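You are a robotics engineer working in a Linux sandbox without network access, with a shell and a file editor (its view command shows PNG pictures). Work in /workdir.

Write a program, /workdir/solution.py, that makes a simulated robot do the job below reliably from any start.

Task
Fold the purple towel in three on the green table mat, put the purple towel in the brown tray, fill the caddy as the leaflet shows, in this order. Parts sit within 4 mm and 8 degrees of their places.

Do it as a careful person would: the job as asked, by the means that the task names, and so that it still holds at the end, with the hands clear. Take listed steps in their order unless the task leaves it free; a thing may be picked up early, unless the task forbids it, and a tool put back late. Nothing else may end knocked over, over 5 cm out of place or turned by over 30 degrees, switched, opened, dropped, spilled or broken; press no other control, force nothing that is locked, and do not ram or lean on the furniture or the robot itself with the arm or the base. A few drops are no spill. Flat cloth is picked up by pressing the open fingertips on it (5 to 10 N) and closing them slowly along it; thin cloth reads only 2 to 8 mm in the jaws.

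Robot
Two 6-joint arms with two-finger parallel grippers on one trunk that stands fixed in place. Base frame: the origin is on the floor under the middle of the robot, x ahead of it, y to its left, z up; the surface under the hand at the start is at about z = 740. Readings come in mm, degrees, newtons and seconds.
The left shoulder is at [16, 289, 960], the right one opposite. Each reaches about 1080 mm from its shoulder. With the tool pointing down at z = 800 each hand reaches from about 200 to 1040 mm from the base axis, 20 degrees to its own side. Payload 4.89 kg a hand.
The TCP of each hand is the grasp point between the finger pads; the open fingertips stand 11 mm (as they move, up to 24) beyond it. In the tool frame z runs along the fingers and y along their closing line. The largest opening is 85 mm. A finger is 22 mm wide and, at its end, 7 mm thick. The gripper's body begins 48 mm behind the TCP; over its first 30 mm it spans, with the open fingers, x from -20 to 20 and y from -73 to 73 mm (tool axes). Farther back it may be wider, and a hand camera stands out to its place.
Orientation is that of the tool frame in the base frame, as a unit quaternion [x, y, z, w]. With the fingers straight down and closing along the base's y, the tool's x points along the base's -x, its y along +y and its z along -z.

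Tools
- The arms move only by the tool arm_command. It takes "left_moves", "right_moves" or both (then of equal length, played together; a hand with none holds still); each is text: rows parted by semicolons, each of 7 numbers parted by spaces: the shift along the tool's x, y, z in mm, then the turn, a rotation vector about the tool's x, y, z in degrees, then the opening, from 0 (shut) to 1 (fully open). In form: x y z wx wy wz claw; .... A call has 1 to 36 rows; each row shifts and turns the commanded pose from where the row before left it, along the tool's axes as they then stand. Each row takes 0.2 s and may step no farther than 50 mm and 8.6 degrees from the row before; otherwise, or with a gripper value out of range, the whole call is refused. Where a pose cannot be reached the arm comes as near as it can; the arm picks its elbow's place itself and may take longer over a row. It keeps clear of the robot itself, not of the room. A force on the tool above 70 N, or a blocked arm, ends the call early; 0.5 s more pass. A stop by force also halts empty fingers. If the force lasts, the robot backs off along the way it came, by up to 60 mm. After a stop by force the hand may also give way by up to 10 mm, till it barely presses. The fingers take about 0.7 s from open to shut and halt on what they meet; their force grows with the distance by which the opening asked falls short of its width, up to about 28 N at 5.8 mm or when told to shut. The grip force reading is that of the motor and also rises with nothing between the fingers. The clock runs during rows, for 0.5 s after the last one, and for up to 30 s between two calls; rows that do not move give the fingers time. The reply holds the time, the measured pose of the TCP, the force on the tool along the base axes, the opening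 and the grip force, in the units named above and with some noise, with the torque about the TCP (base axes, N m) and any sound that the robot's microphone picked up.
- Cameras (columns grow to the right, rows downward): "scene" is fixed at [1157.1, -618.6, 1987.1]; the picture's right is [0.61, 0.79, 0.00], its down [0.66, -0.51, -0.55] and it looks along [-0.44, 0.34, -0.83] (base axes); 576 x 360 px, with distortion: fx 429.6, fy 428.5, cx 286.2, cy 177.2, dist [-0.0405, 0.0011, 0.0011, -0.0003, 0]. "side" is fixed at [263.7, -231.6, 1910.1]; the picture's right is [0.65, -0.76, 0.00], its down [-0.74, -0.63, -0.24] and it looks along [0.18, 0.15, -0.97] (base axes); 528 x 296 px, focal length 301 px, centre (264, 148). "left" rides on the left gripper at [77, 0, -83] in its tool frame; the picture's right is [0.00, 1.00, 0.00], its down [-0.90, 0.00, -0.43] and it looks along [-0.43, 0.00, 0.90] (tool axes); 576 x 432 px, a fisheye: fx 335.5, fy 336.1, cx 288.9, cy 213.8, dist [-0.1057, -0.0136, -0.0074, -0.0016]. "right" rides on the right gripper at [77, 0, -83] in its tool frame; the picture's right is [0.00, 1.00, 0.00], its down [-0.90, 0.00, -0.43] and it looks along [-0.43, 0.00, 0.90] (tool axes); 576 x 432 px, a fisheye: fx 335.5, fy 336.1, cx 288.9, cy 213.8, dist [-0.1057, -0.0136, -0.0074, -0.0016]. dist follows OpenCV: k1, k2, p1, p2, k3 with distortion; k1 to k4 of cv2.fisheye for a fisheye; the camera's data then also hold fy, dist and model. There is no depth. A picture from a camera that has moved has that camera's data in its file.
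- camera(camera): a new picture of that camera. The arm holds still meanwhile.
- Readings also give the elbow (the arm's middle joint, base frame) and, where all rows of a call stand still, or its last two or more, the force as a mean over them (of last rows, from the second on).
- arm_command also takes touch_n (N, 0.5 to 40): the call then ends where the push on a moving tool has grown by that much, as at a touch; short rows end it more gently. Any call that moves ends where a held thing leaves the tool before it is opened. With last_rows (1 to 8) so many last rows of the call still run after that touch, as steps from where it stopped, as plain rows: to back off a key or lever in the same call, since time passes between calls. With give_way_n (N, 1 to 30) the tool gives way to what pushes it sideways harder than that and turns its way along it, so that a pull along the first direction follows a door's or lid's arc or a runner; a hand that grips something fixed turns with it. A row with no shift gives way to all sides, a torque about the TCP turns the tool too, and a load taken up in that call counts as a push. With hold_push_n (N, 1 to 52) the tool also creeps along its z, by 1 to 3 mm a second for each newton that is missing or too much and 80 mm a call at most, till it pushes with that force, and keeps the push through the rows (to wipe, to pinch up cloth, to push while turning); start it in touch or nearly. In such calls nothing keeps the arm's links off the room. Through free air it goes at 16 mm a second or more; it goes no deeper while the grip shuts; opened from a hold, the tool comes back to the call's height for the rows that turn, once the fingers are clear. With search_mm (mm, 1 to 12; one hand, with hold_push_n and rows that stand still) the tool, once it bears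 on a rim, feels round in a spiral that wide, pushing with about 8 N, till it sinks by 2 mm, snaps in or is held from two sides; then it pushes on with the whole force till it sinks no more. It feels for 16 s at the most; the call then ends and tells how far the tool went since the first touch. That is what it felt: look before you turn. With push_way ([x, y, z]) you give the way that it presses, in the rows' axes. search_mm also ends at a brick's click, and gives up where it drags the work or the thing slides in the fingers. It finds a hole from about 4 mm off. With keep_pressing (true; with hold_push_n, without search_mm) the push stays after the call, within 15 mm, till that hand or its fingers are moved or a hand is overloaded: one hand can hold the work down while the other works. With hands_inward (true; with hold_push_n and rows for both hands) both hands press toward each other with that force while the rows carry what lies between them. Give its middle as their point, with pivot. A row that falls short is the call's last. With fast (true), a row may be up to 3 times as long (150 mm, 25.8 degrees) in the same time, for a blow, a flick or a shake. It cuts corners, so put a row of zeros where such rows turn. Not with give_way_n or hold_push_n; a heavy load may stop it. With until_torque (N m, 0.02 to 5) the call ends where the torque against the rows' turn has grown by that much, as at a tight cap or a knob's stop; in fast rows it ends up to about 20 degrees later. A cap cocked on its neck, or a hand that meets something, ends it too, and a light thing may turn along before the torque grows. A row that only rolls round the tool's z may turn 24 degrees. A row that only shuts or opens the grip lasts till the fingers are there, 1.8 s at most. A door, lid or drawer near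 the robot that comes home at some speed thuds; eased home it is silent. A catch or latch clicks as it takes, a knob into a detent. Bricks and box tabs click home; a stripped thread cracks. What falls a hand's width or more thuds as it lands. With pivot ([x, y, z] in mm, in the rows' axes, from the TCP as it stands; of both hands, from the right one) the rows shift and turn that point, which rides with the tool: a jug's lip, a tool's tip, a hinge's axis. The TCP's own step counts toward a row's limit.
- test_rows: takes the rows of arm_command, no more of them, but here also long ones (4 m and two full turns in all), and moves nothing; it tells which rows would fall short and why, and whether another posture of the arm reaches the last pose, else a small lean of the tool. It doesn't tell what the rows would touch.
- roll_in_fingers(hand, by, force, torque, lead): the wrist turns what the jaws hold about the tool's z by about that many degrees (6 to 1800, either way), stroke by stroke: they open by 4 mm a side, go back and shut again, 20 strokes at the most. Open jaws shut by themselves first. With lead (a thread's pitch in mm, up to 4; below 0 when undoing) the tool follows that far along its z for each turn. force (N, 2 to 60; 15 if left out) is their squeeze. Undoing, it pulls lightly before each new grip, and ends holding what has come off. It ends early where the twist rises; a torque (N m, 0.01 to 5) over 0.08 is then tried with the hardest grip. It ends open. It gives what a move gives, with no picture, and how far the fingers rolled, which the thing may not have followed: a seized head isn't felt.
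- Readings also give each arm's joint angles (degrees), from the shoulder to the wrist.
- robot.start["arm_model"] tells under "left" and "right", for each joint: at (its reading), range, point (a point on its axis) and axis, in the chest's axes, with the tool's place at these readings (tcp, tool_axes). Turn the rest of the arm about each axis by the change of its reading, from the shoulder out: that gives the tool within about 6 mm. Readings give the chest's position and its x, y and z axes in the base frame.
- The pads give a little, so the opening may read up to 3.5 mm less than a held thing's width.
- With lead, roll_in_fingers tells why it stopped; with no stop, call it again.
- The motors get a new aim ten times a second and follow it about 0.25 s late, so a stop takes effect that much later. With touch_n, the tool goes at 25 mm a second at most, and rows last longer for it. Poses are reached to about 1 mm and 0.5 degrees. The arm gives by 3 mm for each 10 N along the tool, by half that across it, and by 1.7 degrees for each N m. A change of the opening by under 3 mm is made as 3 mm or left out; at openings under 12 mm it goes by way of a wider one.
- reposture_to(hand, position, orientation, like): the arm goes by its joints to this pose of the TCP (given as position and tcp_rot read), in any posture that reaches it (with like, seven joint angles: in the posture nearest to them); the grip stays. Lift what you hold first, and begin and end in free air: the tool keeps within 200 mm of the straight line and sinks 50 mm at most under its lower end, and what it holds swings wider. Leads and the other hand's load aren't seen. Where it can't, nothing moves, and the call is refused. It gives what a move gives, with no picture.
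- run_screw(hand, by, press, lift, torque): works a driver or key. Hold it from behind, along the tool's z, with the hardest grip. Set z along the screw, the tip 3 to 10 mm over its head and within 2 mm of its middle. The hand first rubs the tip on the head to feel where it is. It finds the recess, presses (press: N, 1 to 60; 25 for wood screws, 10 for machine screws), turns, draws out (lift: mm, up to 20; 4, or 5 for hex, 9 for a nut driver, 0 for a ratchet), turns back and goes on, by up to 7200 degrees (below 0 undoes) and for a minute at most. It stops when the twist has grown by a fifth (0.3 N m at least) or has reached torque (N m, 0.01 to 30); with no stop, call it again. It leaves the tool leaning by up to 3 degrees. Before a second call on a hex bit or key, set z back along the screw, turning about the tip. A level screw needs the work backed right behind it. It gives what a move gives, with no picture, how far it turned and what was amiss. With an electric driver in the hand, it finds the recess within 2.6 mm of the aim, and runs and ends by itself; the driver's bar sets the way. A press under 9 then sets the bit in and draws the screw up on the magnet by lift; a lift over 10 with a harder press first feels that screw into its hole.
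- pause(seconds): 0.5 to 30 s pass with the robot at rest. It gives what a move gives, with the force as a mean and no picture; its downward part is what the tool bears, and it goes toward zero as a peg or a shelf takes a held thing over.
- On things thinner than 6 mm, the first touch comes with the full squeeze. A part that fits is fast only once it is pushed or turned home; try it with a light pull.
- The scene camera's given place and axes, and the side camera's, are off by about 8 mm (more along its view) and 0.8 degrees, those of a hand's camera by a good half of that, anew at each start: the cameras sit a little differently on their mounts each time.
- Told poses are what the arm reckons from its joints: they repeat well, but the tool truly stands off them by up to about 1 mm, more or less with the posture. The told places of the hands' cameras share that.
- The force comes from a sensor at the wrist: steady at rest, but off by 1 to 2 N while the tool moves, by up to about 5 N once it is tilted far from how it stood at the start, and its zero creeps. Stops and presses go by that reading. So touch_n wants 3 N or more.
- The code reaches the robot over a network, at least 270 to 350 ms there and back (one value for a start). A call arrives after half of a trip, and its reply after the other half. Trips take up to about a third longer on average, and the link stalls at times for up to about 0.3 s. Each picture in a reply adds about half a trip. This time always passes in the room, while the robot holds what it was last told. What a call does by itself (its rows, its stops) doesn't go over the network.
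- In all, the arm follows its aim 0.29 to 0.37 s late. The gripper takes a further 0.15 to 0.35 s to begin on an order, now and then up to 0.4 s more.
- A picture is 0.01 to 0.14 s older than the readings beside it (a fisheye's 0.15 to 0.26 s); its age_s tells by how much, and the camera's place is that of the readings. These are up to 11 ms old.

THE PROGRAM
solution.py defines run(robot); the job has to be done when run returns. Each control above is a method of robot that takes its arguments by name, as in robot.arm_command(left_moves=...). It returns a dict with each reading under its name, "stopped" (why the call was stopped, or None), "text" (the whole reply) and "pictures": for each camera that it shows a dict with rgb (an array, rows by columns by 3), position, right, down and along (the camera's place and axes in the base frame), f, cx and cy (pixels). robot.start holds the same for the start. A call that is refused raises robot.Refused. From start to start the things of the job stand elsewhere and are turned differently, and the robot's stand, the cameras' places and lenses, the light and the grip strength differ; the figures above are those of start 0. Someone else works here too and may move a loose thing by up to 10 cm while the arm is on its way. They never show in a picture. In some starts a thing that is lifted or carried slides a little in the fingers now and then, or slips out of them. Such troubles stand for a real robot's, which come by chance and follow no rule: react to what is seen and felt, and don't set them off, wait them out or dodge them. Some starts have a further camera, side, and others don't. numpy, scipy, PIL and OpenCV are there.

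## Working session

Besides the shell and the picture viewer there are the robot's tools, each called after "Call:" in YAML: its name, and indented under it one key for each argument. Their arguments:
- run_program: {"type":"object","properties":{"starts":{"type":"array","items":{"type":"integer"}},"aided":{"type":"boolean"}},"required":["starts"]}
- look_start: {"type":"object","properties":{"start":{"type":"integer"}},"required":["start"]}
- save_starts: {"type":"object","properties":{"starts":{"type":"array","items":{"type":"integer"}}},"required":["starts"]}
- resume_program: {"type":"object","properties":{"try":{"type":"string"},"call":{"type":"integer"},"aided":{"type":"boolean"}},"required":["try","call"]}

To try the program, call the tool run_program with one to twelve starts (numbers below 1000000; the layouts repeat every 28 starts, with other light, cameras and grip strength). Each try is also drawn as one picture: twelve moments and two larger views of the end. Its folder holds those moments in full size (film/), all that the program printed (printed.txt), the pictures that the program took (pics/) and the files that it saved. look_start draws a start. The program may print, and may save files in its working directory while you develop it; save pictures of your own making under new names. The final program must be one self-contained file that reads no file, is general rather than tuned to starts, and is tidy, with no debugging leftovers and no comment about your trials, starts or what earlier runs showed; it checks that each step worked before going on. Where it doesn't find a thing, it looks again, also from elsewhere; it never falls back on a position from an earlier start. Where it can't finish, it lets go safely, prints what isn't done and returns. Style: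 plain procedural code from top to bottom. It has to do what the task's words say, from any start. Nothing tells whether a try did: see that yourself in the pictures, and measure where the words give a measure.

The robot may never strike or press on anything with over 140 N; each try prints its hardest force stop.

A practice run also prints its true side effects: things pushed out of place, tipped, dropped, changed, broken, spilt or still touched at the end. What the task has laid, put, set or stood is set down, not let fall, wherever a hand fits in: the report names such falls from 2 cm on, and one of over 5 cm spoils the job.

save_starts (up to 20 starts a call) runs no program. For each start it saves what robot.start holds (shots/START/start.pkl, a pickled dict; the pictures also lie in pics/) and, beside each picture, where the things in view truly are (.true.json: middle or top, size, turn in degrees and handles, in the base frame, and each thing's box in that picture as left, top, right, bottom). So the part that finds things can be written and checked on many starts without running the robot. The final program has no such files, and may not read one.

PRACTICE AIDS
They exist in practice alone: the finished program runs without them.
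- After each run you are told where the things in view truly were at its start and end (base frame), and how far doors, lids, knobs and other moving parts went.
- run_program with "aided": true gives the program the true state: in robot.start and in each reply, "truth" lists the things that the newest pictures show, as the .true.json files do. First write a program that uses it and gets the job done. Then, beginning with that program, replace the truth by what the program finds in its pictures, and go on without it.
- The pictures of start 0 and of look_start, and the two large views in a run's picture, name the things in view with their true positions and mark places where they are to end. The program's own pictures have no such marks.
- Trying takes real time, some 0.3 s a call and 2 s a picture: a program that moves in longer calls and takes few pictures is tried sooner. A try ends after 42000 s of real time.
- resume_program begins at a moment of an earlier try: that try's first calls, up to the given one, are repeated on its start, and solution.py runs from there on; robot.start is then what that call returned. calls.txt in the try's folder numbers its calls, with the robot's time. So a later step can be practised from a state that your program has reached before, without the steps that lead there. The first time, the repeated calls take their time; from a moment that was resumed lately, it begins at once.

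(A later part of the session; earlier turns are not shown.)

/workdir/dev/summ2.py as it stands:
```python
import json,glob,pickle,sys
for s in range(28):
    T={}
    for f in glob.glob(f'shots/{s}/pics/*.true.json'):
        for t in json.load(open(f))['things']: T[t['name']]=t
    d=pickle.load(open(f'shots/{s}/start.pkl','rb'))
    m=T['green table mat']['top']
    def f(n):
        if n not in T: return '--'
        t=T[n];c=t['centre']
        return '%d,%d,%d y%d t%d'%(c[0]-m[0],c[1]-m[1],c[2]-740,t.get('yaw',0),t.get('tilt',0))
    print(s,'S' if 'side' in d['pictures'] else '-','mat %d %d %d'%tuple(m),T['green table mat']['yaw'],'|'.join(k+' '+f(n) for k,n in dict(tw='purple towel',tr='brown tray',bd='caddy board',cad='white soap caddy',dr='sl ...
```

View /tmp/m.jpg

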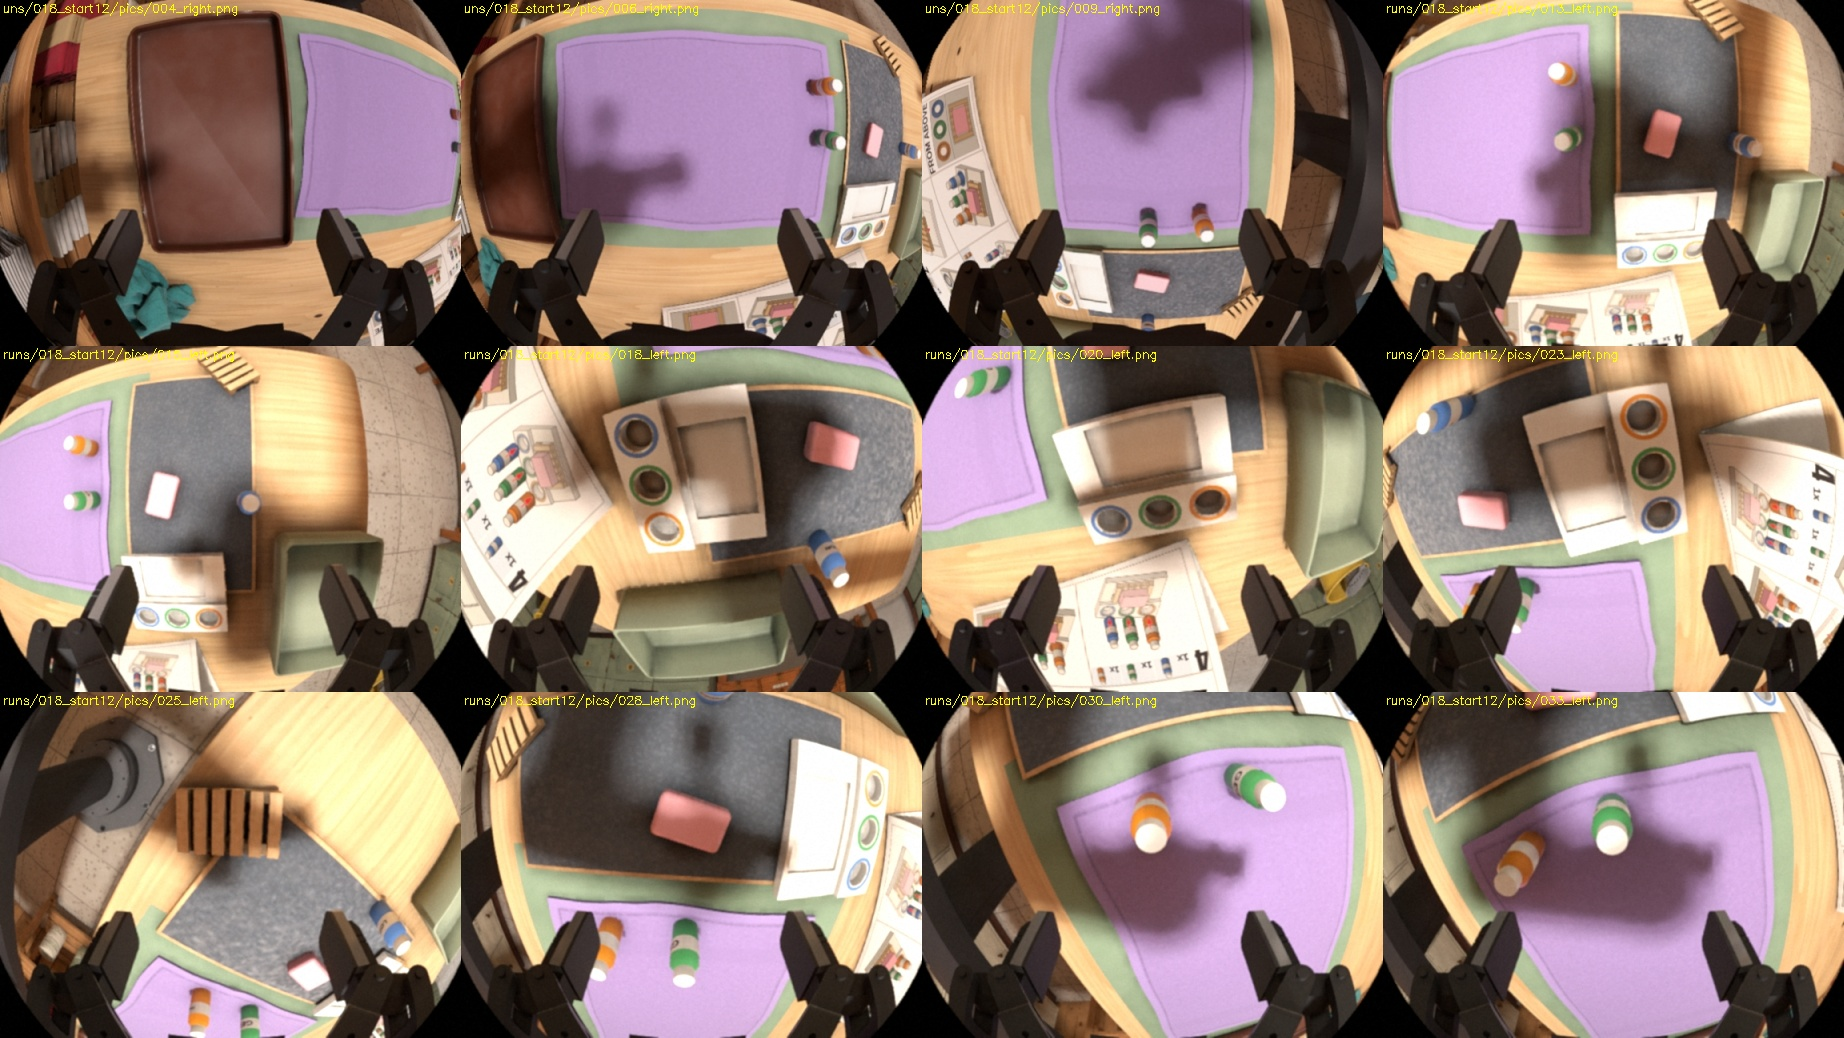

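```bash
cd /workdir && ls && ls src dev runs && cat src/p0_head.py src/dev.py src/p1_motion.py
```

```text
dev
pics
runs
shots
solution.py
src
start0
dev:
an7.py
collect.py
e1.py
e2.py
e3.py
e4.py
e5.py
e6.py
e7.py
kin.py
last.sh
lib0.py
mont.py
summ.py
summ2.py

runs:
003_start0
004_start5
005_start15
005_start5
006_start15
007_start15
008_start15
009_start15
010_start15
011_start15
012_start15
013_start15
014_start15
015_start15
016_start15
017_start2
018_start12
018_start27

src:
dev.py
p0_head.py
p1_motion.py
"""Fold the towel in three, lay it in the tray, then fill the soap caddy.

Lengths are in mm and angles in degrees. A pose is a pair (position, rotation matrix) in the base frame.
"""
import itertools

import cv2
import numpy as np
from scipy.optimize import least_squares
from scipy.spatial import cKDTree
from scipy.spatial.transform import Rotation

HANDS = ("left", "right")
UP = np.array([0.0, 0.0, 1.0])
TABLE = 740.0
CLEAR = TABLE + 135.0  # at this TCP height the empty fingers pass over every part

state = {}


def require(condition, trouble):
    if not condition:
        raise RuntimeError(trouble)


# ---------------------------------------------------------------- geometry

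def unit(v):
    return v / np.linalg.norm(v, axis=-1, keepdims=True).clip(1e-9)


def turn(vector):
    return Rotation.from_rotvec(vector, degrees=True).as_matrix()


def turn_vector(R):
    return Rotation.from_matrix(R).as_rotvec(degrees=True)


def heading(v):
    return np.degrees(np.arctan2(v[1], v[0]))


def angle_between(a, b):
    return np.degrees(np.arccos(np.clip(a @ b, -1, 1)))


def swing(a, b):
    """The shortest turn that takes direction a to direction b, as a rotation vector."""
    return unit(np.cross(a, b)) * angle_between(a, b)


def at_height(p, z):
    return np.array([p[0], p[1], z])


def down(yaw=0.0, tilt=0.0):
    """Fingers down; a positive tilt swings them away from the camera's side."""
    return turn(yaw * UP) @ turn([0, -tilt, 0]) @ np.diag([-1.0, 1.0, -1.0])


def grid(xs, ys, zs):
    return np.array(list(itertools.product(xs, ys, zs)), float)


def circle(radius, count):
    a = np.arange(count) * 2 * np.pi / count
    return radius * np.c_[np.cos(a), np.sin(a), np.zeros(count)]


def log(*a):
    with np.printoptions(precision=1, suppress=True, linewidth=250):
        with open('log.txt', 'a') as f: print(*[round(float(v), 2) if isinstance(v, (float, np.floating)) else v for v in a], file=f)
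def log_move(pieces, options, why):
    r = state['reply']
    extra = [l[:150] for l in r['text'].split('\n') if not l.startswith(('left_', 'right_', 'chest', 'time', 'left joints', 'right joints', 'stopped', 'stops so', 'hardest'))]
    log('   t=%.1f' % r['time_s'], *[x for h in pieces for x in (h[0], measured(h)[0], 'e', measured(h)[0] - aim(h)[0], 'F', np.array(r[h + '_wrist_force']), 'w', r[h + '_width'])], options or '', (why or '')[:90], extra or '')
def dev_start(robot):
    s = robot.start
    if 'left_position' not in s or 'arm_model' not in s:
        s = {**s, **robot.pause(seconds=0.5), 'pictures': s['pictures'], 'arm_model': {'left': {'point': [[60, 420, 0]]}, 'right': {'point': [[60, -420, 0]]}}}
    return s
TRUTH = {}
SHOTS = []
def log_view(reply, view, tag=''):
    import pickle
    for t in reply.get('truth', []): TRUTH[t['name']] = t
    SHOTS.append(1)
    pic = dict(next(iter(reply['pictures'].values())))
    pic['png'] = cv2.imencode('.png', pic.pop('rgb')[..., ::-1])[1]
    h = next(iter(reply['pictures']))
    pickle.dump(dict(pic=pic, cam=h, truth=dict(TRUTH), tag=tag, opening=width(h) if h in HANDS else 0, tool=measured(h) if h in HANDS else None, mount=state['mount'].get(h)), open('v%03d.pkl' % len(SHOTS), 'wb'))
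    log('   view', len(SHOTS), h, tag)
# ---------------------------------------------------------------- the arms' shape and reach

UPPER_ARM, FOREARM, WRIST_ASIDE, WRIST, TOOL = 425.0, 392.0, 134.0, 100.0, 242.0
LINK_RADII = np.array([60, 60, 50, 55, 40, 40, 40, 40, 22, 20, 14.0])


def other(hand):
    return HANDS[hand == "left"]


def tip_reach(opening):
    """How far the fingertips stand beyond the TCP."""
    return np.sqrt(57.15 ** 2 - (opening / 2 - 5.5) ** 2) - 33.15


def gripper_boxes(opening):
    """Boxes (low corner, high corner) round the fingers, knuckles, body and camera, in the tool frame."""
    tip, w = tip_reach(opening), opening / 2
    finger = [((-11, w, tip - 16), (11, w + 8, tip)), ((-11, w, tip - 42), (11, w + 14, tip - 16)),
              ((-19, w, tip - 80), (19, w + 31, tip - 42))]
    mirrored = [((a[0], -b[1], a[2]), (b[0], -a[1], b[2])) for a, b in finger]
    body = [((-20, -45, -80), (20, 45, -48)), ((-20, -70, -115), (20, 70, -66)),
            ((-40, -42, -200), (40, 42, -78)), ((40, -20, -125), (100, 20, -76))]
    return np.array(finger + mirrored + body)


def arm_links(hand, p, R):
    """End points of the arm's links at a tool pose, from the base out; None where it is out of reach."""
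    base, side = state["base"][hand], 1 if hand == "right" else -1
    x, y, z = R.T
    joint = p - TOOL * z
    away = np.hypot(*(joint - base)[:2])
    if away < 190:
        return None
    bearing = np.radians(heading(joint - base)) - side * np.arcsin(WRIST_ASIDE / away)
    out = np.array([np.cos(bearing), np.sin(bearing), 0])
    aside = side * np.array([-out[1], out[0], 0])
    axis = side * unit(np.cross(z, aside))
    wrist = joint - WRIST * axis - WRIST_ASIDE * aside
    span = np.linalg.norm(wrist - base)
    if not 125 < span < UPPER_ARM + FOREARM - 10 or abs(z @ aside) > 0.93 or angle_between(axis, -x) > 166:
        return None
    rise = np.arctan2((wrist - base)[2], (wrist - base) @ out)
    rise += np.arccos((UPPER_ARM ** 2 + span ** 2 - FOREARM ** 2) / (2 * UPPER_ARM * span))
    elbow = base + UPPER_ARM * (out * np.cos(rise) + UP * np.sin(rise))
    return np.array([(base - 200 * UP, base + 20 * UP), (base + 38 * aside, base + 145 * aside),
                     (base + 138 * aside, elbow + 138 * aside), (elbow + 27 * aside, elbow + 147 * aside),
                     (elbow + 7 * aside, wrist + 7 * aside), (wrist - 13 * aside, wrist + 127 * aside),
                     (joint - 110 * axis, joint + 10 * axis), (joint - 20 * z, p - 110 * z),
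                     (p - 63 * z - 50 * y, p - 63 * z + 50 * y), (p - 110 * z + 40 * x, p - 88 * z + 80 * x),
                     (p - 45 * y, p + 45 * y)])


def link_gaps(first, second):
    """The gap between every link of one arm and every link of another."""
    along = np.linspace(0, 1, 15)[:, None, None]
    offset = (first[:, 0] + along * (first[:, 1] - first[:, 0]))[:, :, None] - second[:, 0]
    way = second[:, 1] - second[:, 0]
    share = ((offset * way).sum(-1) / (way * way).sum(-1)).clip(0, 1)
    return np.linalg.norm(offset - share[..., None] * way, axis=-1).min(0) - LINK_RADII[:, None] - LINK_RADII


def arm_room(poses):
    """Spare room of the arms at these poses, to themselves, each other and the table; below 0 is too tight."""
    arms = [arm_links(hand, *pose[:2]) for hand, pose in poses.items()]
    if any(links is None for links in arms):
        return -1000.0
    room = [link_gaps(*arms).min() - 28] if len(arms) == 2 else []
    for links in arms:
        gaps = link_gaps(links, links)
        room += [gaps[5:, :2].min() - 38, gaps[6:, 2].min() - 38, gaps[8:, 4].min() - 30,
                 links[5:7, :, 2].min() - TABLE - 135, links[6:, :, 0].min() - 175]
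    return min(room)


# ---------------------------------------------------------------- moving

def measured(hand):
    reply = state["reply"]
    return np.array(reply[hand + "_position"], float), Rotation.from_quat(reply[hand + "_tcp_rot"]).as_matrix()


def width(hand):
    return state["reply"][hand + "_width"]


def aim(hand):
    return state["aim"][hand]


def to(p=None, R=None, opening=None, rows=1):
    """A waypoint; what is left out stays as it is."""
    return p, R, opening, rows


def settle(hands=HANDS):
    """Let the arms come to rest and take up the commanded poses from the readings."""
    state["reply"] = state["robot"].pause(seconds=0.5)
    for hand in hands:
        p, R = measured(hand)
        push = -R[:, 2] @ np.array(state["reply"][hand + "_wrist_force"])
        state["aim"][hand] = (p + 0.3 * push * R[:, 2] * (push > 2), R, aim(hand)[2])


def interpolate(ways, step):
    """Cut the hands' waypoints into rows that are played together."""
    paths = {hand: [aim(hand)] for hand in ways}
    for leg in zip(*ways.values()):
        count, changes = 1, {}
        for hand, (p, R, opening, rows) in zip(ways, leg):
            p0, R0, opening0 = paths[hand][-1]
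            changes[hand] = (np.zeros(3) if p is None else p - p0,
                             np.zeros(3) if R is None else turn_vector(R0.T @ R),
                             0 if opening is None else opening - opening0)
            sizes = np.linalg.norm(changes[hand][0]) / step, np.linalg.norm(changes[hand][1]) / 8.4
            count = max(count, rows, int(np.ceil(max(sizes))))
        for hand, (shift, twist, spread) in changes.items():
            p0, R0, opening0 = paths[hand][-1]
            paths[hand] += [(p0 + s * shift, R0 @ turn(s * twist), opening0 + s * spread)
                            for s in np.arange(1, count + 1) / count]
    return paths


def row_text(path):
    rows = [(*R0.T @ (p - p0), *turn_vector(R0.T @ R), np.clip(opening / 85, 0, 1))
            for (p0, R0, _), (p, R, opening) in zip(path, path[1:])]
    return ";".join(" ".join(f"{value:.4f}" for value in row) for row in rows)


def move(ways, step=48.0, **options):
    """Take the hands through their waypoints. Returns why they stopped early, or None."""
    paths = interpolate(ways, step)
    for first in range(0, len(next(iter(paths.values()))) - 1, 36):
        pieces = {hand: path[first:first + 37] for hand, path in paths.items()}
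        reply = state["robot"].arm_command(**{h + "_moves": row_text(piece) for h, piece in pieces.items()}, **options)
        state["reply"] = reply
        state["aim"].update({hand: piece[-1] for hand, piece in pieces.items()})
        why = reply["stopped"] or ("out of reach" if "out of reach" in reply["text"] else None)
        log_move(pieces, options, why)  #DEV
        astray = any(np.linalg.norm(measured(hand)[0] - aim(hand)[0]) > 7 for hand in ways)
        if why or astray or "hold_push_n" in options:
            settle(ways)
        if why:
            return why
    return None


def route(hand, goal, floor, bulge):
    """Poses from the hand's place to a goal: up, round the arm's base the way the wrist allows, and down."""
    base, ends = state["base"][hand], []
    for p, R in (aim(hand)[:2], goal[:2]):
        lean, bearing = swing(-UP, R[:, 2]), heading(p - base)
        wrist = heading(p - TOOL * R[:, 2] - base) + (15 if hand == "left" else -15)
        yaw = (heading(turn(-lean) @ -R[:, 0]) - wrist + 180) % 360 - 180 + wrist
        ends.append(np.r_[np.hypot(*(p - base)[:2]), bearing, max(p[2], floor), yaw, lean])
    poses = []
    for s in np.linspace(0, 1, 25):
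        away, bearing, z, yaw, *lean = ends[0] + s * (ends[1] - ends[0])
        hump = np.sin(np.pi * s)
        p = base + turn(bearing * UP)[:, 0] * (away + bulge * hump)
        poses.append((at_height(p, z), turn(np.array(lean) * (1 - hump * abs(bulge) / 120)) @ down(yaw)))
    return poses


def thin_out(routes):
    """As few waypoints along the routes as keep each step within one row."""
    count = 1
    for poses in routes.values():
        pairs = list(zip(poses, poses[1:]))
        far = max(np.linalg.norm(b[0] - a[0]) for a, b in pairs) / 47
        wide = max(np.linalg.norm(turn_vector(a[1].T @ b[1])) for a, b in pairs) / 8.2
        count = max(count, int(np.ceil(max(far, wide) * len(pairs))))
    ways = {hand: [] for hand in routes}
    for hand, poses in routes.items():
        for place in np.arange(count + 1) / count * (len(poses) - 1):
            i = min(int(place), len(poses) - 2)
            (p0, R0), (p1, R1), s = poses[i], poses[i + 1], place - i
            ways[hand].append((p0 + s * (p1 - p0), R0 @ turn(s * turn_vector(R0.T @ R1))))
    return ways


def plan_travel(goals, floor):
    for bulge in (0, 50, -50, 110, -110):
        routes = {hand: route(hand, goal, floor, bulge) for hand, goal in goals.items()}
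        steps = [{**state["aim"], **dict(zip(routes, poses))} for poses in zip(*routes.values())]
        least = max(-25, min(0, arm_room(steps[0]), arm_room(steps[-1]))) - 3
        if all(arm_room(poses) >= least for poses in steps[2:]):
            return thin_out(routes)
    return None


def travel(goals, floor=CLEAR):
    """Bring hands through free air to their goals (pose and opening). Returns why not, or None."""
    planned = plan_travel(goals, floor)
    if planned is None:
        log("NO WAY", {h: (g[0], g[1][:, 2], aim(h)[0]) for h, g in goals.items()})  #DEV
        return "no clear way"
    rises = any(aim(hand)[0][2] < floor - 1 for hand in goals)
    ways = {hand: [to(*poses[0])] * rises + [to(p, R, goals[hand][2]) for p, R in poses[1:]]
            + [to(*goals[hand][:3])] for hand, poses in planned.items()}
    return move(ways)


def rest_pose(hand):
    """A pose beside the work, out of the other arm's way."""
    base = state["base"][hand]
    return np.array([base[0] + 380, base[1] * 1.1, TABLE + 260]), down(), 85.0


def make_way(hand):
    """Send the other hand aside, so that this one has the table to itself."""
    goal = rest_pose(other(hand))
    if np.linalg.norm(aim(other(hand))[0] - goal[0]) > 20 and travel({other(hand): goal}):
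        require(not travel({h: rest_pose(h) for h in HANDS}), "the arms are in each other's way")


def begin(robot):
    start = robot.start
    chest, axes = np.array(start["chest position"]), np.array(start["chest axes"])
    state.clear()
    start = dev_start(robot)  #DEV
    state.update(robot=robot, reply=start, things={}, mount={hand: np.zeros(6) for hand in HANDS},
                 base={hand: chest + np.array(start["arm_model"][hand]["point"][0]) @ axes for hand in HANDS})
    state["aim"] = {hand: (*measured(hand), min(width(hand), 85.0)) for hand in HANDS}
```

```bash
cd /workdir && cat dev/collect.py && cat dev/e4.py dev/e5.py
```

```text
def view_pose(target, yaw, tilt, distance):
    R = down(yaw, tilt)
    ray = R @ unit(np.array([-0.3, 0, 1]))
    return target - distance * ray - R @ np.array([77, 0, -83.]), R, 85.
def shot(h, tag):
    log_view(state['robot'].camera(camera=h), None, tag)
def run(robot):
    begin(robot); rng = np.random.default_rng(0)
    for t in robot.start['truth']: TRUTH[t['name']] = t
    m = np.array(TRUTH['green table mat']['top'])
    def see(h, target, opts, dist, tag):
        for yaw, tilt in opts:
            g = view_pose(target, yaw, tilt, dist)
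            if g[0][2] > CLEAR - 10 and arm_room({**state['aim'], h: g}) > 0 and not travel({h: g}):
                shot(h, tag); return True
    travel({'left': rest_pose('left')})
    see('right', m + (0, -330, 0), [(0, -12), (0, 0), (0, 10)], 400, 'tray')
    see('right', m + (0, 0, 0), [(0, -12), (0, 0), (0, 10)], 380, 'towel')
    see('right', m + (0, 60, 0), [(90, -10), (90, 0), (60, 10)], 380, 'towel')
    make_way('left')
    see('left', m + (0, 250, 0), [(0, -12), (0, 0), (0, 10)], 360, 'survey')
    see('left', m + (-20, 400, 0), [(0, -20), (0, -10), (0, 10)], 360, 'survey')
    c = np.array(TRUTH['white soap caddy']['centre'])
    for y in (80, -10, -100): see('left', c, [(y, 5), (y, 15), (y, -10), (y, -25)], 230, 'caddy')
    for n in ('slatted drainer', 'pink soap', 'small orange bottle', 'small green bottle', 'small blue bottle'):
        c = np.array(TRUTH[n]['centre']); y = rng.uniform(-110, -20)
        see('left', c, [(y, 0), (y, -15), (y, -30), (0, -30), (0, -40)], 215 + 756 - c[2], n)
Z=np.array([0,0,1.])
def pinch2(P,op):
    go(**{h:[(P[h]+900*Z,down(0),op/85),(P[h]+790*Z,),(P[h]+770*Z,None,None,2)] for h in P})
    go(**{h:[(None,None,op/85,5),(None,None,0,8),(None,None,0,2)] for h in P},hold_push_n=7)
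    print(S['r']['left_width'],S['r']['right_width'])
def release(W,sg):
    go(**{h:[(None,None,0.3,3),(None,None,0.3,2),(np.array(W[h][-1][0])+(0,sg*20,8),None,None,2),(np.array(W[h][-1][0])+(0,sg*20,130),down(0))] for h in W},step=30)
def fold(a,b,sg,ytarget,op=34,inset=20,tilt=30):
    P={'left':np.array([a[0]+22,a[1]+sg*inset,0]),'right':np.array([b[0]-22,b[1]+sg*inset,0])}
    pinch2(P,op)
    A=np.radians(np.arange(12,181,12))
    W={}
    for h in P:
        ye=ytarget-sg*inset; L=(ye-P[h][1])/2
        W[h]=[((P[h][0],P[h][1]+L*(1-np.cos(t)),768+14*t/np.pi+0.8*abs(L)*np.sin(t)),rx(-sg*tilt*t/np.pi)@down(0)) for t in A]
    go(**W,step=30)
    release(W,sg)
def look(c):
    go(left=[((c[0]-50,c[1]+400,1000),down(0),1)],right=[((c[0]+30,c[1]+50,1020),down(0,-20),1)])
    cam('right'); return tw()
def run(robot):
    begin(robot)
    S['T']={t['name']:t for t in robot.start['truth']}
    t=tw(); c=np.array(t['centre']); C=t['own_corners']
    a,b=C[3],C[2]
    P={'left':np.array([a[0]+22,a[1]-20,0]),'right':np.array([b[0]-22,b[1]-20,0])}
    pinch2(P,34)
    go(**{h:[(P[h]+(0,-25,830),),(P[h]+(0,-15,968),),(P[h]+(0,-115,950),)] for h in P},step=20)
    cam('left');cam('right');C=tw()['own_corners']
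    yr=(C[0][1]+C[1][1])/2
    ye=yr+162+20
    W={h:[((P[h][0],yr+302,885),rx(12)@down()),((P[h][0],ye+50,845),rx(22)@down()),((P[h][0],ye+12,805),rx(30)@down()),((P[h][0],ye,775),rx(30)@down())] for h in P}
    go(**W,step=20); release(W,-1)
    t=look(c); C=t['own_corners']
    fold(C[0],C[1],1,max(k[1] for k in t['corners'])-5)
    look(c)
Z=np.array([0,0,1.])
def tip(w): return 24-57.15+np.sqrt(57.15**2-(w/2-5.5)**2)
def run(robot):
    begin2(robot)
    p=np.array([280,-60,0.]); op=1
    go(left=[((450,200,1000),down(-90,35),1)],right=[(p+900*Z,down(0,0),op)])
    go(right=[(p+800*Z,),(p+768*Z,None,None,4)])
    go(right=[(None,None,op,4),(None,None,0,14),(None,None,0,2)],hold_push_n=8)
    cam('right')
    go(right=[((300,-60,850),down(0,-25)),((380,-60,980),down(0,-55)),((450,-100,1090),down(0,-60)),((450,-370,1090),down(-90,-60)),(None,None,None,8)],step=30)
    go(right=[((450,-370,1025),),((450,-325,985),),((450,-150,835),down(-90,-20)),((450,-105,808),down(-90,-10))],step=20)
    go(left=[((450,100,870),down(-90,35))])
    cam('right');cam('left');tw()
    go(right=[((450,-60,780),down(-90,0))],step=7)
    cam('right');tw()
    go(right=[(None,None,0,3)],hold_push_n=7)
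    q=pose('right')[0]; a=pose('right')[1][:,2]
    go(right=[(q-a*(tip(w)-tip(15)),None,w/85) for w in np.linspace(15,85,12)]+[(None,None,1,2)])
    cam('right');tw()
    go(right=[(q+130*Z,)])
    cam('left');tw()
```

```bash
cd /workdir && python3 dev/summ2.py 2>&1 | head -80; python3 - <<'E'
import json
t=json.load(open('/workdir/shots/0/pics/000_scene.true.json'))
print(json.dumps(t)[:6000])
E
```

```text
0 S mat 505 -160 740 -90.0 tw 0,1,3 y0 t0|tr -12,-368,14 y-85 t0|bd -1,349,4 y-89 t0|cad 87,278,19 y-120 t0|dr -136,411,16 y-54 t0|so -145,208,14 y-88 t6|O -48,306,44 y104 t0|G -65,219,17 y-4 t83|B 115,401,44 y-75 t0|lf 368,151,133 y-97 t0|bx 155,530,35 y-90 t0 
1 S mat 605 -260 740 -90.0 tw 0,1,3 y0 t0|tr 7,-369,14 y-99 t0|bd -4,351,4 y-89 t0|cad 92,263,19 y-57 t0|dr -146,435,16 y110 t10|so -86,287,17 y114 t0|O -78,206,41 y-73 t1|G -25,264,44 y-53 t0|B 0,406,44 y93 t0|lf --|bx 155,530,35 y-90 t0 
2 S mat 605 -160 740 -90.0 tw 0,1,3 y0 t0|tr -3,-384,14 y-79 t0|bd -28,342,4 y-90 t0|cad 105,296,19 y154 t0|dr -161,448,14 y-74 t8|so -88,189,15 y-8 t1|O -114,258,44 y84 t0|G -19,260,44 y-100 t0|B 8,427,44 y24 t0|lf --|bx 145,532,35 y-89 t0 
3 S mat 505 -260 740 -90.0 tw 0,1,3 y0 t0|tr -6,-363,14 y-95 t0|bd -15,345,4 y-90 t0|cad 119,280,19 y58 t0|dr -152,404,16 y-124 t0|so -147,194,14 y-165 t5|O -24,348,44 y-113 t0|G -56,188,41 y-1 t1|B -55,407,44 y-90 t0|lf 361,134,133 y-93 t0|bx 161,521,35 y-90 t0 
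4 S mat 455 -110 740 -90.0 tw 0,1,3 y0 t0|tr 12,-401,14 y-85 t0|bd -21,344,4 y-88 t0|cad 101,291,19 y33 t0|dr -65,422,16 y-46 t0|so -144,222,16 y-124 t3|O -54,196,41 y-176 t2|G -48,338,44 y-164 t0|B 11,423,44 y79 t0|lf 371,74,133 y-97 t0|bx 155,530,35 y-90 t0 
5 S mat 405 -210 740 -90.0 tw 0,1,3 y0 t0|tr -9,-381,14 y-82 t0|bd 14,353,4 y-90 t0|cad 106,352,19 y-90 t0|dr -137,437,13 y175 t11|so -89,329,17 y-14 t0|O 14,243,36 y157 t0|G -67,250,36 y112 t0|B -63,432,44 y63 t0|lf 340,25,133 y-105 t0|bx 155,530,35 y-90 t0 
6 S mat 605 -210 740 -90.0 tw 0,1,3 y0 t0|tr -3,-404,14 y-103 t0|bd 33,351,4 y-91 t0|cad 110,334,19 y169 t0|dr -76,437,16 y-74 t0|so -94,319,17 y172 t0|O -9,299,44 y-74 t0|G 27,191,41 y-116 t1|B -160,260,36 y-146 t0|lf --|bx 128,534,35 y-88 t0 
7 S mat 555 -160 740 -90.0 tw 0,1,3 y0 t0|tr -10,-414,14 y-96 t0|bd -15,345,4 y-90 t0|cad 133,359,19 y37 t0|dr -160,356,16 y-4 t0|so -133,290,17 y0 t0|O -116,207,41 y-119 t1|G 53,186,41 y111 t1|B -220,427,13 y88 t90|lf --|bx 155,530,35 y-90 t0 
8 S mat 555 -160 740 -90.0 tw -1,1,6 y0 t0|tr 10,-323,14 y-105 t0|bd 2,332,4 y-91 t0|cad 103,329,19 y-91 t0|dr -152,412,13 y-91 t11|so -104,187,9 y-134 t0|O 20,195,18 y-3 t90|G -62,291,44 y1 t0|B -51,388,44 y-136 t0|lf --|bx 133,533,35 y-89 t0 
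9 S mat 505 -260 740 -90.0 tw 0,1,3 y0 t0|tr 1,-387,14 y-94 t0|bd -14,338,4 y-94 t0|cad 118,304,19 y-151 t0|dr -168,410,15 y-64 t10|so -144,251,16 y-79 t13|O -20,326,44 y16 t0|G -52,192,17 y-16 t91|B -150,316,44 y-67 t0|lf 361,111,133 y-80 t0|bx 155,530,35 y-90 t0 
10 S mat 555 -160 740 -90.0 tw 0,1,3 y0 t0|tr 24,-382,14 y-84 t0|bd -15,345,4 y-90 t0|cad 119,366,19 y-159 t0|dr -169,248,13 y-77 t11|so -21,187,15 y73 t0|O -94,275,21 y4 t90|G -12,260,44 y-172 t0|B -100,475,13 y0 t90|lf 341,116,133 y-92 t0|bx 138,536,35 y-90 t0 
11 S mat 555 -160 740 -90.0 tw 0,1,3 y0 t0|tr -4,-405,14 y-80 t0|bd -15,345,4 y-90 t0|cad 119,341,19 y127 t0|dr -175,427,13 y5 t11|so -109,290,17 y-4 t0|O -16,198,41 y-50 t2|G 3,294,44 y-10 t0|B -55,407,44 y-90 t0|lf 341,143,133 y-92 t0|bx 159,525,35 y-89 t0 
12 S mat 555 -110 740 -90.0 tw 0,1,3 y0 t0|tr 7,-360,14 y-86 t0|bd -15,345,4 y-90 t0|cad 140,324,19 y-88 t8|dr -179,399,15 y36 t8|so 4,314,17 y165 t0|O -71,192,41 y-62 t1|G 7,198,41 y-98 t2|B 13,423,44 y-35 t0|lf 367,167,133 y-75 t0|bx 155,530,35 y-90 t0 
13 S mat 505 -210 740 -90.0 tw 0,1,3 y0 t0|tr 4,-381,14 y-78 t0|bd -30,349,4 y-88 t0|cad 130,347,19 y-2 t6|dr -153,433,16 y73 t0|so -29,271,17 y-98 t0|O -85,189,41 y119 t1|G 41,196,17 y180 t91|B -177,257,44 y87 t0|lf 371,85,133 y-94 t0|bx 155,530,35 y-90 t0 
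14 S mat 405 -160 740 -90.0 tw 0,1,3 y0 t0|tr 18,-396,14 y-83 t0|bd 3,344,4 y-92 t0|cad 95,342,19 y-92 t0|dr -102,420,16 y24 t0|so -76,277,17 y-121 t0|O 26,188,41 y-104 t1|G -65,209,41 y-60 t1|B -8,407,44 y175 t0|lf 349,158,133 y-71 t0|bx 155,530,35 y-90 t0 
15 S mat 405 -160 740 -90.0 tw 0,0,3 y0 t0|tr -1,-369,14 y-82 t0|bd -15,345,4 y-90 t0|cad 77,345,19 y-90 t0|dr -156,404,16 y-72 t0|so -87,293,17 y83 t0|O 57,243,22 y-78 t74|G -47,355,44 y97 t0|B -55,407,44 y-90 t0|lf 347,115,133 y-76 t0|bx 154,531,35 y-92 t0 
16 S mat 555 -110 740 -90.0 tw 0,1,3 y0 t0|tr -15,-398,14 y-94 t0|bd -15,345,4 y-90 t0|cad 92,262,19 y-85 t0|dr -150,396,16 y102 t0|so -133,290,17 y0 t0|O -15,262,44 y-107 t0|G -142,208,41 y20 t3|B 49,373,44 y-64 t0|lf 357,167,133 y-90 t0|bx 79,534,35 y-87 t0 
17 S mat 555 -60 740 -90.0 tw 0,1,3 y0 t0|tr -3,-355,14 y-86 t0|bd -15,345,4 y-90 t0|cad 112,316,19 y-71 t0|dr -167,350,16 y-68 t0|so -100,190,15 y-31 t1|O -60,361,44 y-54 t0|G -5,214,41 y-134 t1|B -26,477,13 y-179 t90|lf --|bx 156,526,35 y-91 t0 
18 S mat 455 -110 740 -90.0 tw 0,1,3 y0 t0|tr 2,-381,14 y-77 t0|bd -11,351,4 y-89 t0|cad 65,305,19 y-121 t0|dr -130,388,16 y-89 t0|so -134,197,15 y-82 t0|O -63,358,44 y36 t0|G -98,307,44 y-171 t0|B -67,486,13 y-179 t90|lf 350,162,133 y-87 t0|bx 155,530,35 y-90 t0 
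19 S mat 605 -210 740 -90.0 tw 0,1,3 y0 t0|tr --|bd -15,345,4 y-90 t0|cad 144,308,19 y-109 t6|dr -129,430,16 y71 t0|so -59,340,17 y-27 t0|O 16,211,41 y153 t0|G -136,284,44 y39 t0|B -206,348,13 y-90 t90|lf --|bx 132,523,35 y-90 t0 
20 S mat 505 -210 740 -90.0 tw 0,1,3 y0 t0|tr 19,-405,14 y-96 t0|bd -15,345,4 y-90 t0|cad 92,246,19 y174 t3|dr -148,410,16 y3 t0|so -133,290,17 y0 t0|O -126,194,41 y141 t1|G -19,288,44 y-18 t0|B 80,400,44 y51 t0|lf 368,85,133 y-77 t0|bx 164,524,35 y-92 t0 
21 S mat 555 -160 740 -90.0 tw 0,1,3 y0 t0|tr 13,-397,14 y-76 t0|bd -15,345,4 y-90 t0|cad 140,324,19 y159 t0|dr -133,385,16 y-90 t0|so 15,188,15 y-143 t1|O -125,187,41 y-56 t2|G -89,308,44 y159 t0|B -62,373,44 y127 t0|lf --|bx 155,530,35 y-90 t0 
22 S mat 555 -110 740 -90.0 tw 0,1,3 y0 t0|tr -9,-418,14 y-95 t0|bd -15,345,4 y-90 t0|cad 77,345,19 y-90 t0|dr -134,436,16 y124 t10|so -118,230,16 y109 t3|O -31,187,41 y-38 t0|G -34,281,44 y78 t0|B -23,373,44 y-118 t0|lf 362,82,133 y-87 t0|bx 151,530,35 y-95 t0 
23 S mat 555 -210 740 -90.0 tw -1,1,7 y0 t0|tr 5,-304,14 y-105 t0|bd -9,345,4 y-89 t0|cad 120,308,19 y34 t0|dr -177,376,13 y120 t11|so -99,191,9 y-171 t0|O -84,331,44 y65 t0|G -6,214,17 y1 t84|B -33,403,44 y-108 t0|lf 373,135,133 y-82 t0|bx 155,530,35 y-90 t0 
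24 S mat 555 -110 740 -90.0 tw 0,1,3 y0 t0|tr 0,-424,14 y-90 t0|bd 32,321,4 y-90 t0|cad 120,249,19 y95 t0|dr -111,371,16 y-47 t0|so 4,260,17 y-58 t0|O -10,193,41 y148 t1|G -138,186,41 y-10 t1|B -30,447,36 y104 t0|lf --|bx 123,512,35 y-95 t0 
25 S mat 405 -160 740 -90.0 tw 0,1,3 y0 t0|tr -10,-386,14 y-90 t0|bd -15,345,4 y-90 t0|cad 124,292,19 y176 t0|dr -159,428,15 y-46 t10|so -104,316,17 y107 t0|O -134,180,41 y-100 t1|G -20,274,44 y-162 t0|B -27,402,44 y129 t0|lf 346,22,133 y-86 t0|bx 150,524,35 y-90 t0 
26 S mat 455 -260 740 -90.0 tw 0,1,3 y0 t0|tr 4,-405,14 y-104 t0|bd -15,345,4 y-90 t0|cad 102,271,19 y-86 t0|dr -99,426,16 y17 t0|so -104,202,15 y-148 t0|O 0,213,41 y-158 t0|G -130,270,44 y-95 t0|B 70,392,44 y57 t0|lf --|bx -- 
27 S mat 405 -110 740 -90.0 tw 0,1,3 y0 t0|tr -4,-367,14 y-89 t0|bd -15,345,4 y-90 t0|cad 85,301,19 y-141 t0|dr -149,390,16 y-122 t0|so -64,350,17 y100 t0|O -76,199,41 y148 t1|G -44,272,44 y-72 t0|B -55,407,44 y-90 t0|lf 356,181,133 y-72 t0|bx 142,534,35 y-88 t0 
{"time_s": 0.0, "things": [{"name": "purple towel", "centre": [505.0, -159.0, 743.0], "corners": [[357.0, 59.0, 742.0], [349.0, -383.0, 744.0], [647.0, -386.0, 743.0], [655.0, 56.0, 745.0]], "top_z": 745.0, "own_corners": [[349.0, -383.0, 744.0], [647.0, -386.0, 743.0], [655.0, 56.0, 745.0], [357.0, 59.0, 742.0]], "lies_open": 1.0, "box": [195, 126, 350, 246]}, {"name": "green table mat", "top": [505.0, -160.0, 740.0], "size": [560.0, 380.0], "yaw": -90.0}, {"name": "tray", "top": [493.0, -528.0, 745.0], "size": [223.0, 363.0], "yaw": -85.0}, {"name": "white soap caddy", "centre": [592.0, 118.0, 759.0], "size": [140.0, 116.0, 22.0], "yaw": -120.0, "tilt": 0, "foot_top_z": [748.0, 770.0], "box": [330, 138, 376, 170]}, {"name": "slatted drainer", "centre": [369.0, 251.0, 756.0], "size": [82.0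, 52.0, 16.0], "yaw": -54.0, "tilt": 0, "foot_top_z": [748.0, 764.0], "box": [330, 90, 347, 110]}, {"name": "pink soap", "centre": [360.0, 48.0, 754.0], "size": [56.0, 36.0, 19.0], "yaw": -88.0, "tilt": 6, "foot_top_z": [741.0, 766.0], "box": [288, 116, 305, 129]}, {"name": "small orange bottle", "centre": [457.0, 146.0, 784.0], "size": [26.0, 26.0, 72.0], "yaw": 104.0, "tilt": 0, "foot_top_z": [748.0, 820.0], "box": [329, 113, 337, 130]}, {"name": "small green bottle", "centre": [440.0, 59.0, 757.0], "size": [26.0, 26.0, 72.0], "yaw": -4.0, "tilt": 83, "foot_top_z": [734.0, 779.0], "box": [303, 128, 322, 141]}, {"name": "small blue bottle", "centre": [620.0, 241.0, 784.0], "size": [26.0, 26.0, 72.0], "yaw": -75.0, "tilt": 0, "foot_top_z": [748.0, 820.0], "box": [379, 129, 389, 145]}, {"name": "caddy board", "centre": [504.0, 189.0, 744.0], "size": [180.0, 310.0, 8.0], "yaw": -89.0, "tilt": 0, "foot_top_z": [740.0, 748.0], "box": [305, 101, 397, 171]}, {"name": "brown tray", "centre": [493.0, -528.0, 754.0], "size": [235.0, 375.0, 28.0], "yaw": -85.0, "tilt": 0, "foot_top_z": [740.0, 768.0], "box": [115, 176, 243, 300]}, {"name": "leaflet", "centre": [873.0, -9.0, 873.0], "size": [420.0, 193.0, 265.0], "yaw": -97.0, "tilt": 0, "foot_top_z": [740.0, 1005.0], "box": [310, 170, 472, 290]}, {"name": "green linen box", "centre": [660.0, 370.0, 775.0], "size": [140.0, 200.0, 70.0], "yaw": -90.0, "tilt": 0, "foot_top_z": [740.0, 810.0], "box": [383, 99, 452, 160]}, {"name": "teal t-shirt", "centre": [840.0, -663.0, 770.0], "corners": [[735.0, -696.0, 744.0], [853.0, -739.0, 804.0], [935.0, -661.0, 766.0], [798.0, -567.0, 745.0]], "top_z": 840.0, "own_corners": [[786.0, -679.0, 741.0], [798.0, -617.0, 741.0], [822.0, -567.0, 741.0], [885.0, -681.0, 741.0]], "lies_open": 0.21, "neck":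 [828.0, -612.0, 773.0], "box": [167, 317, 231, 364]}]}
```

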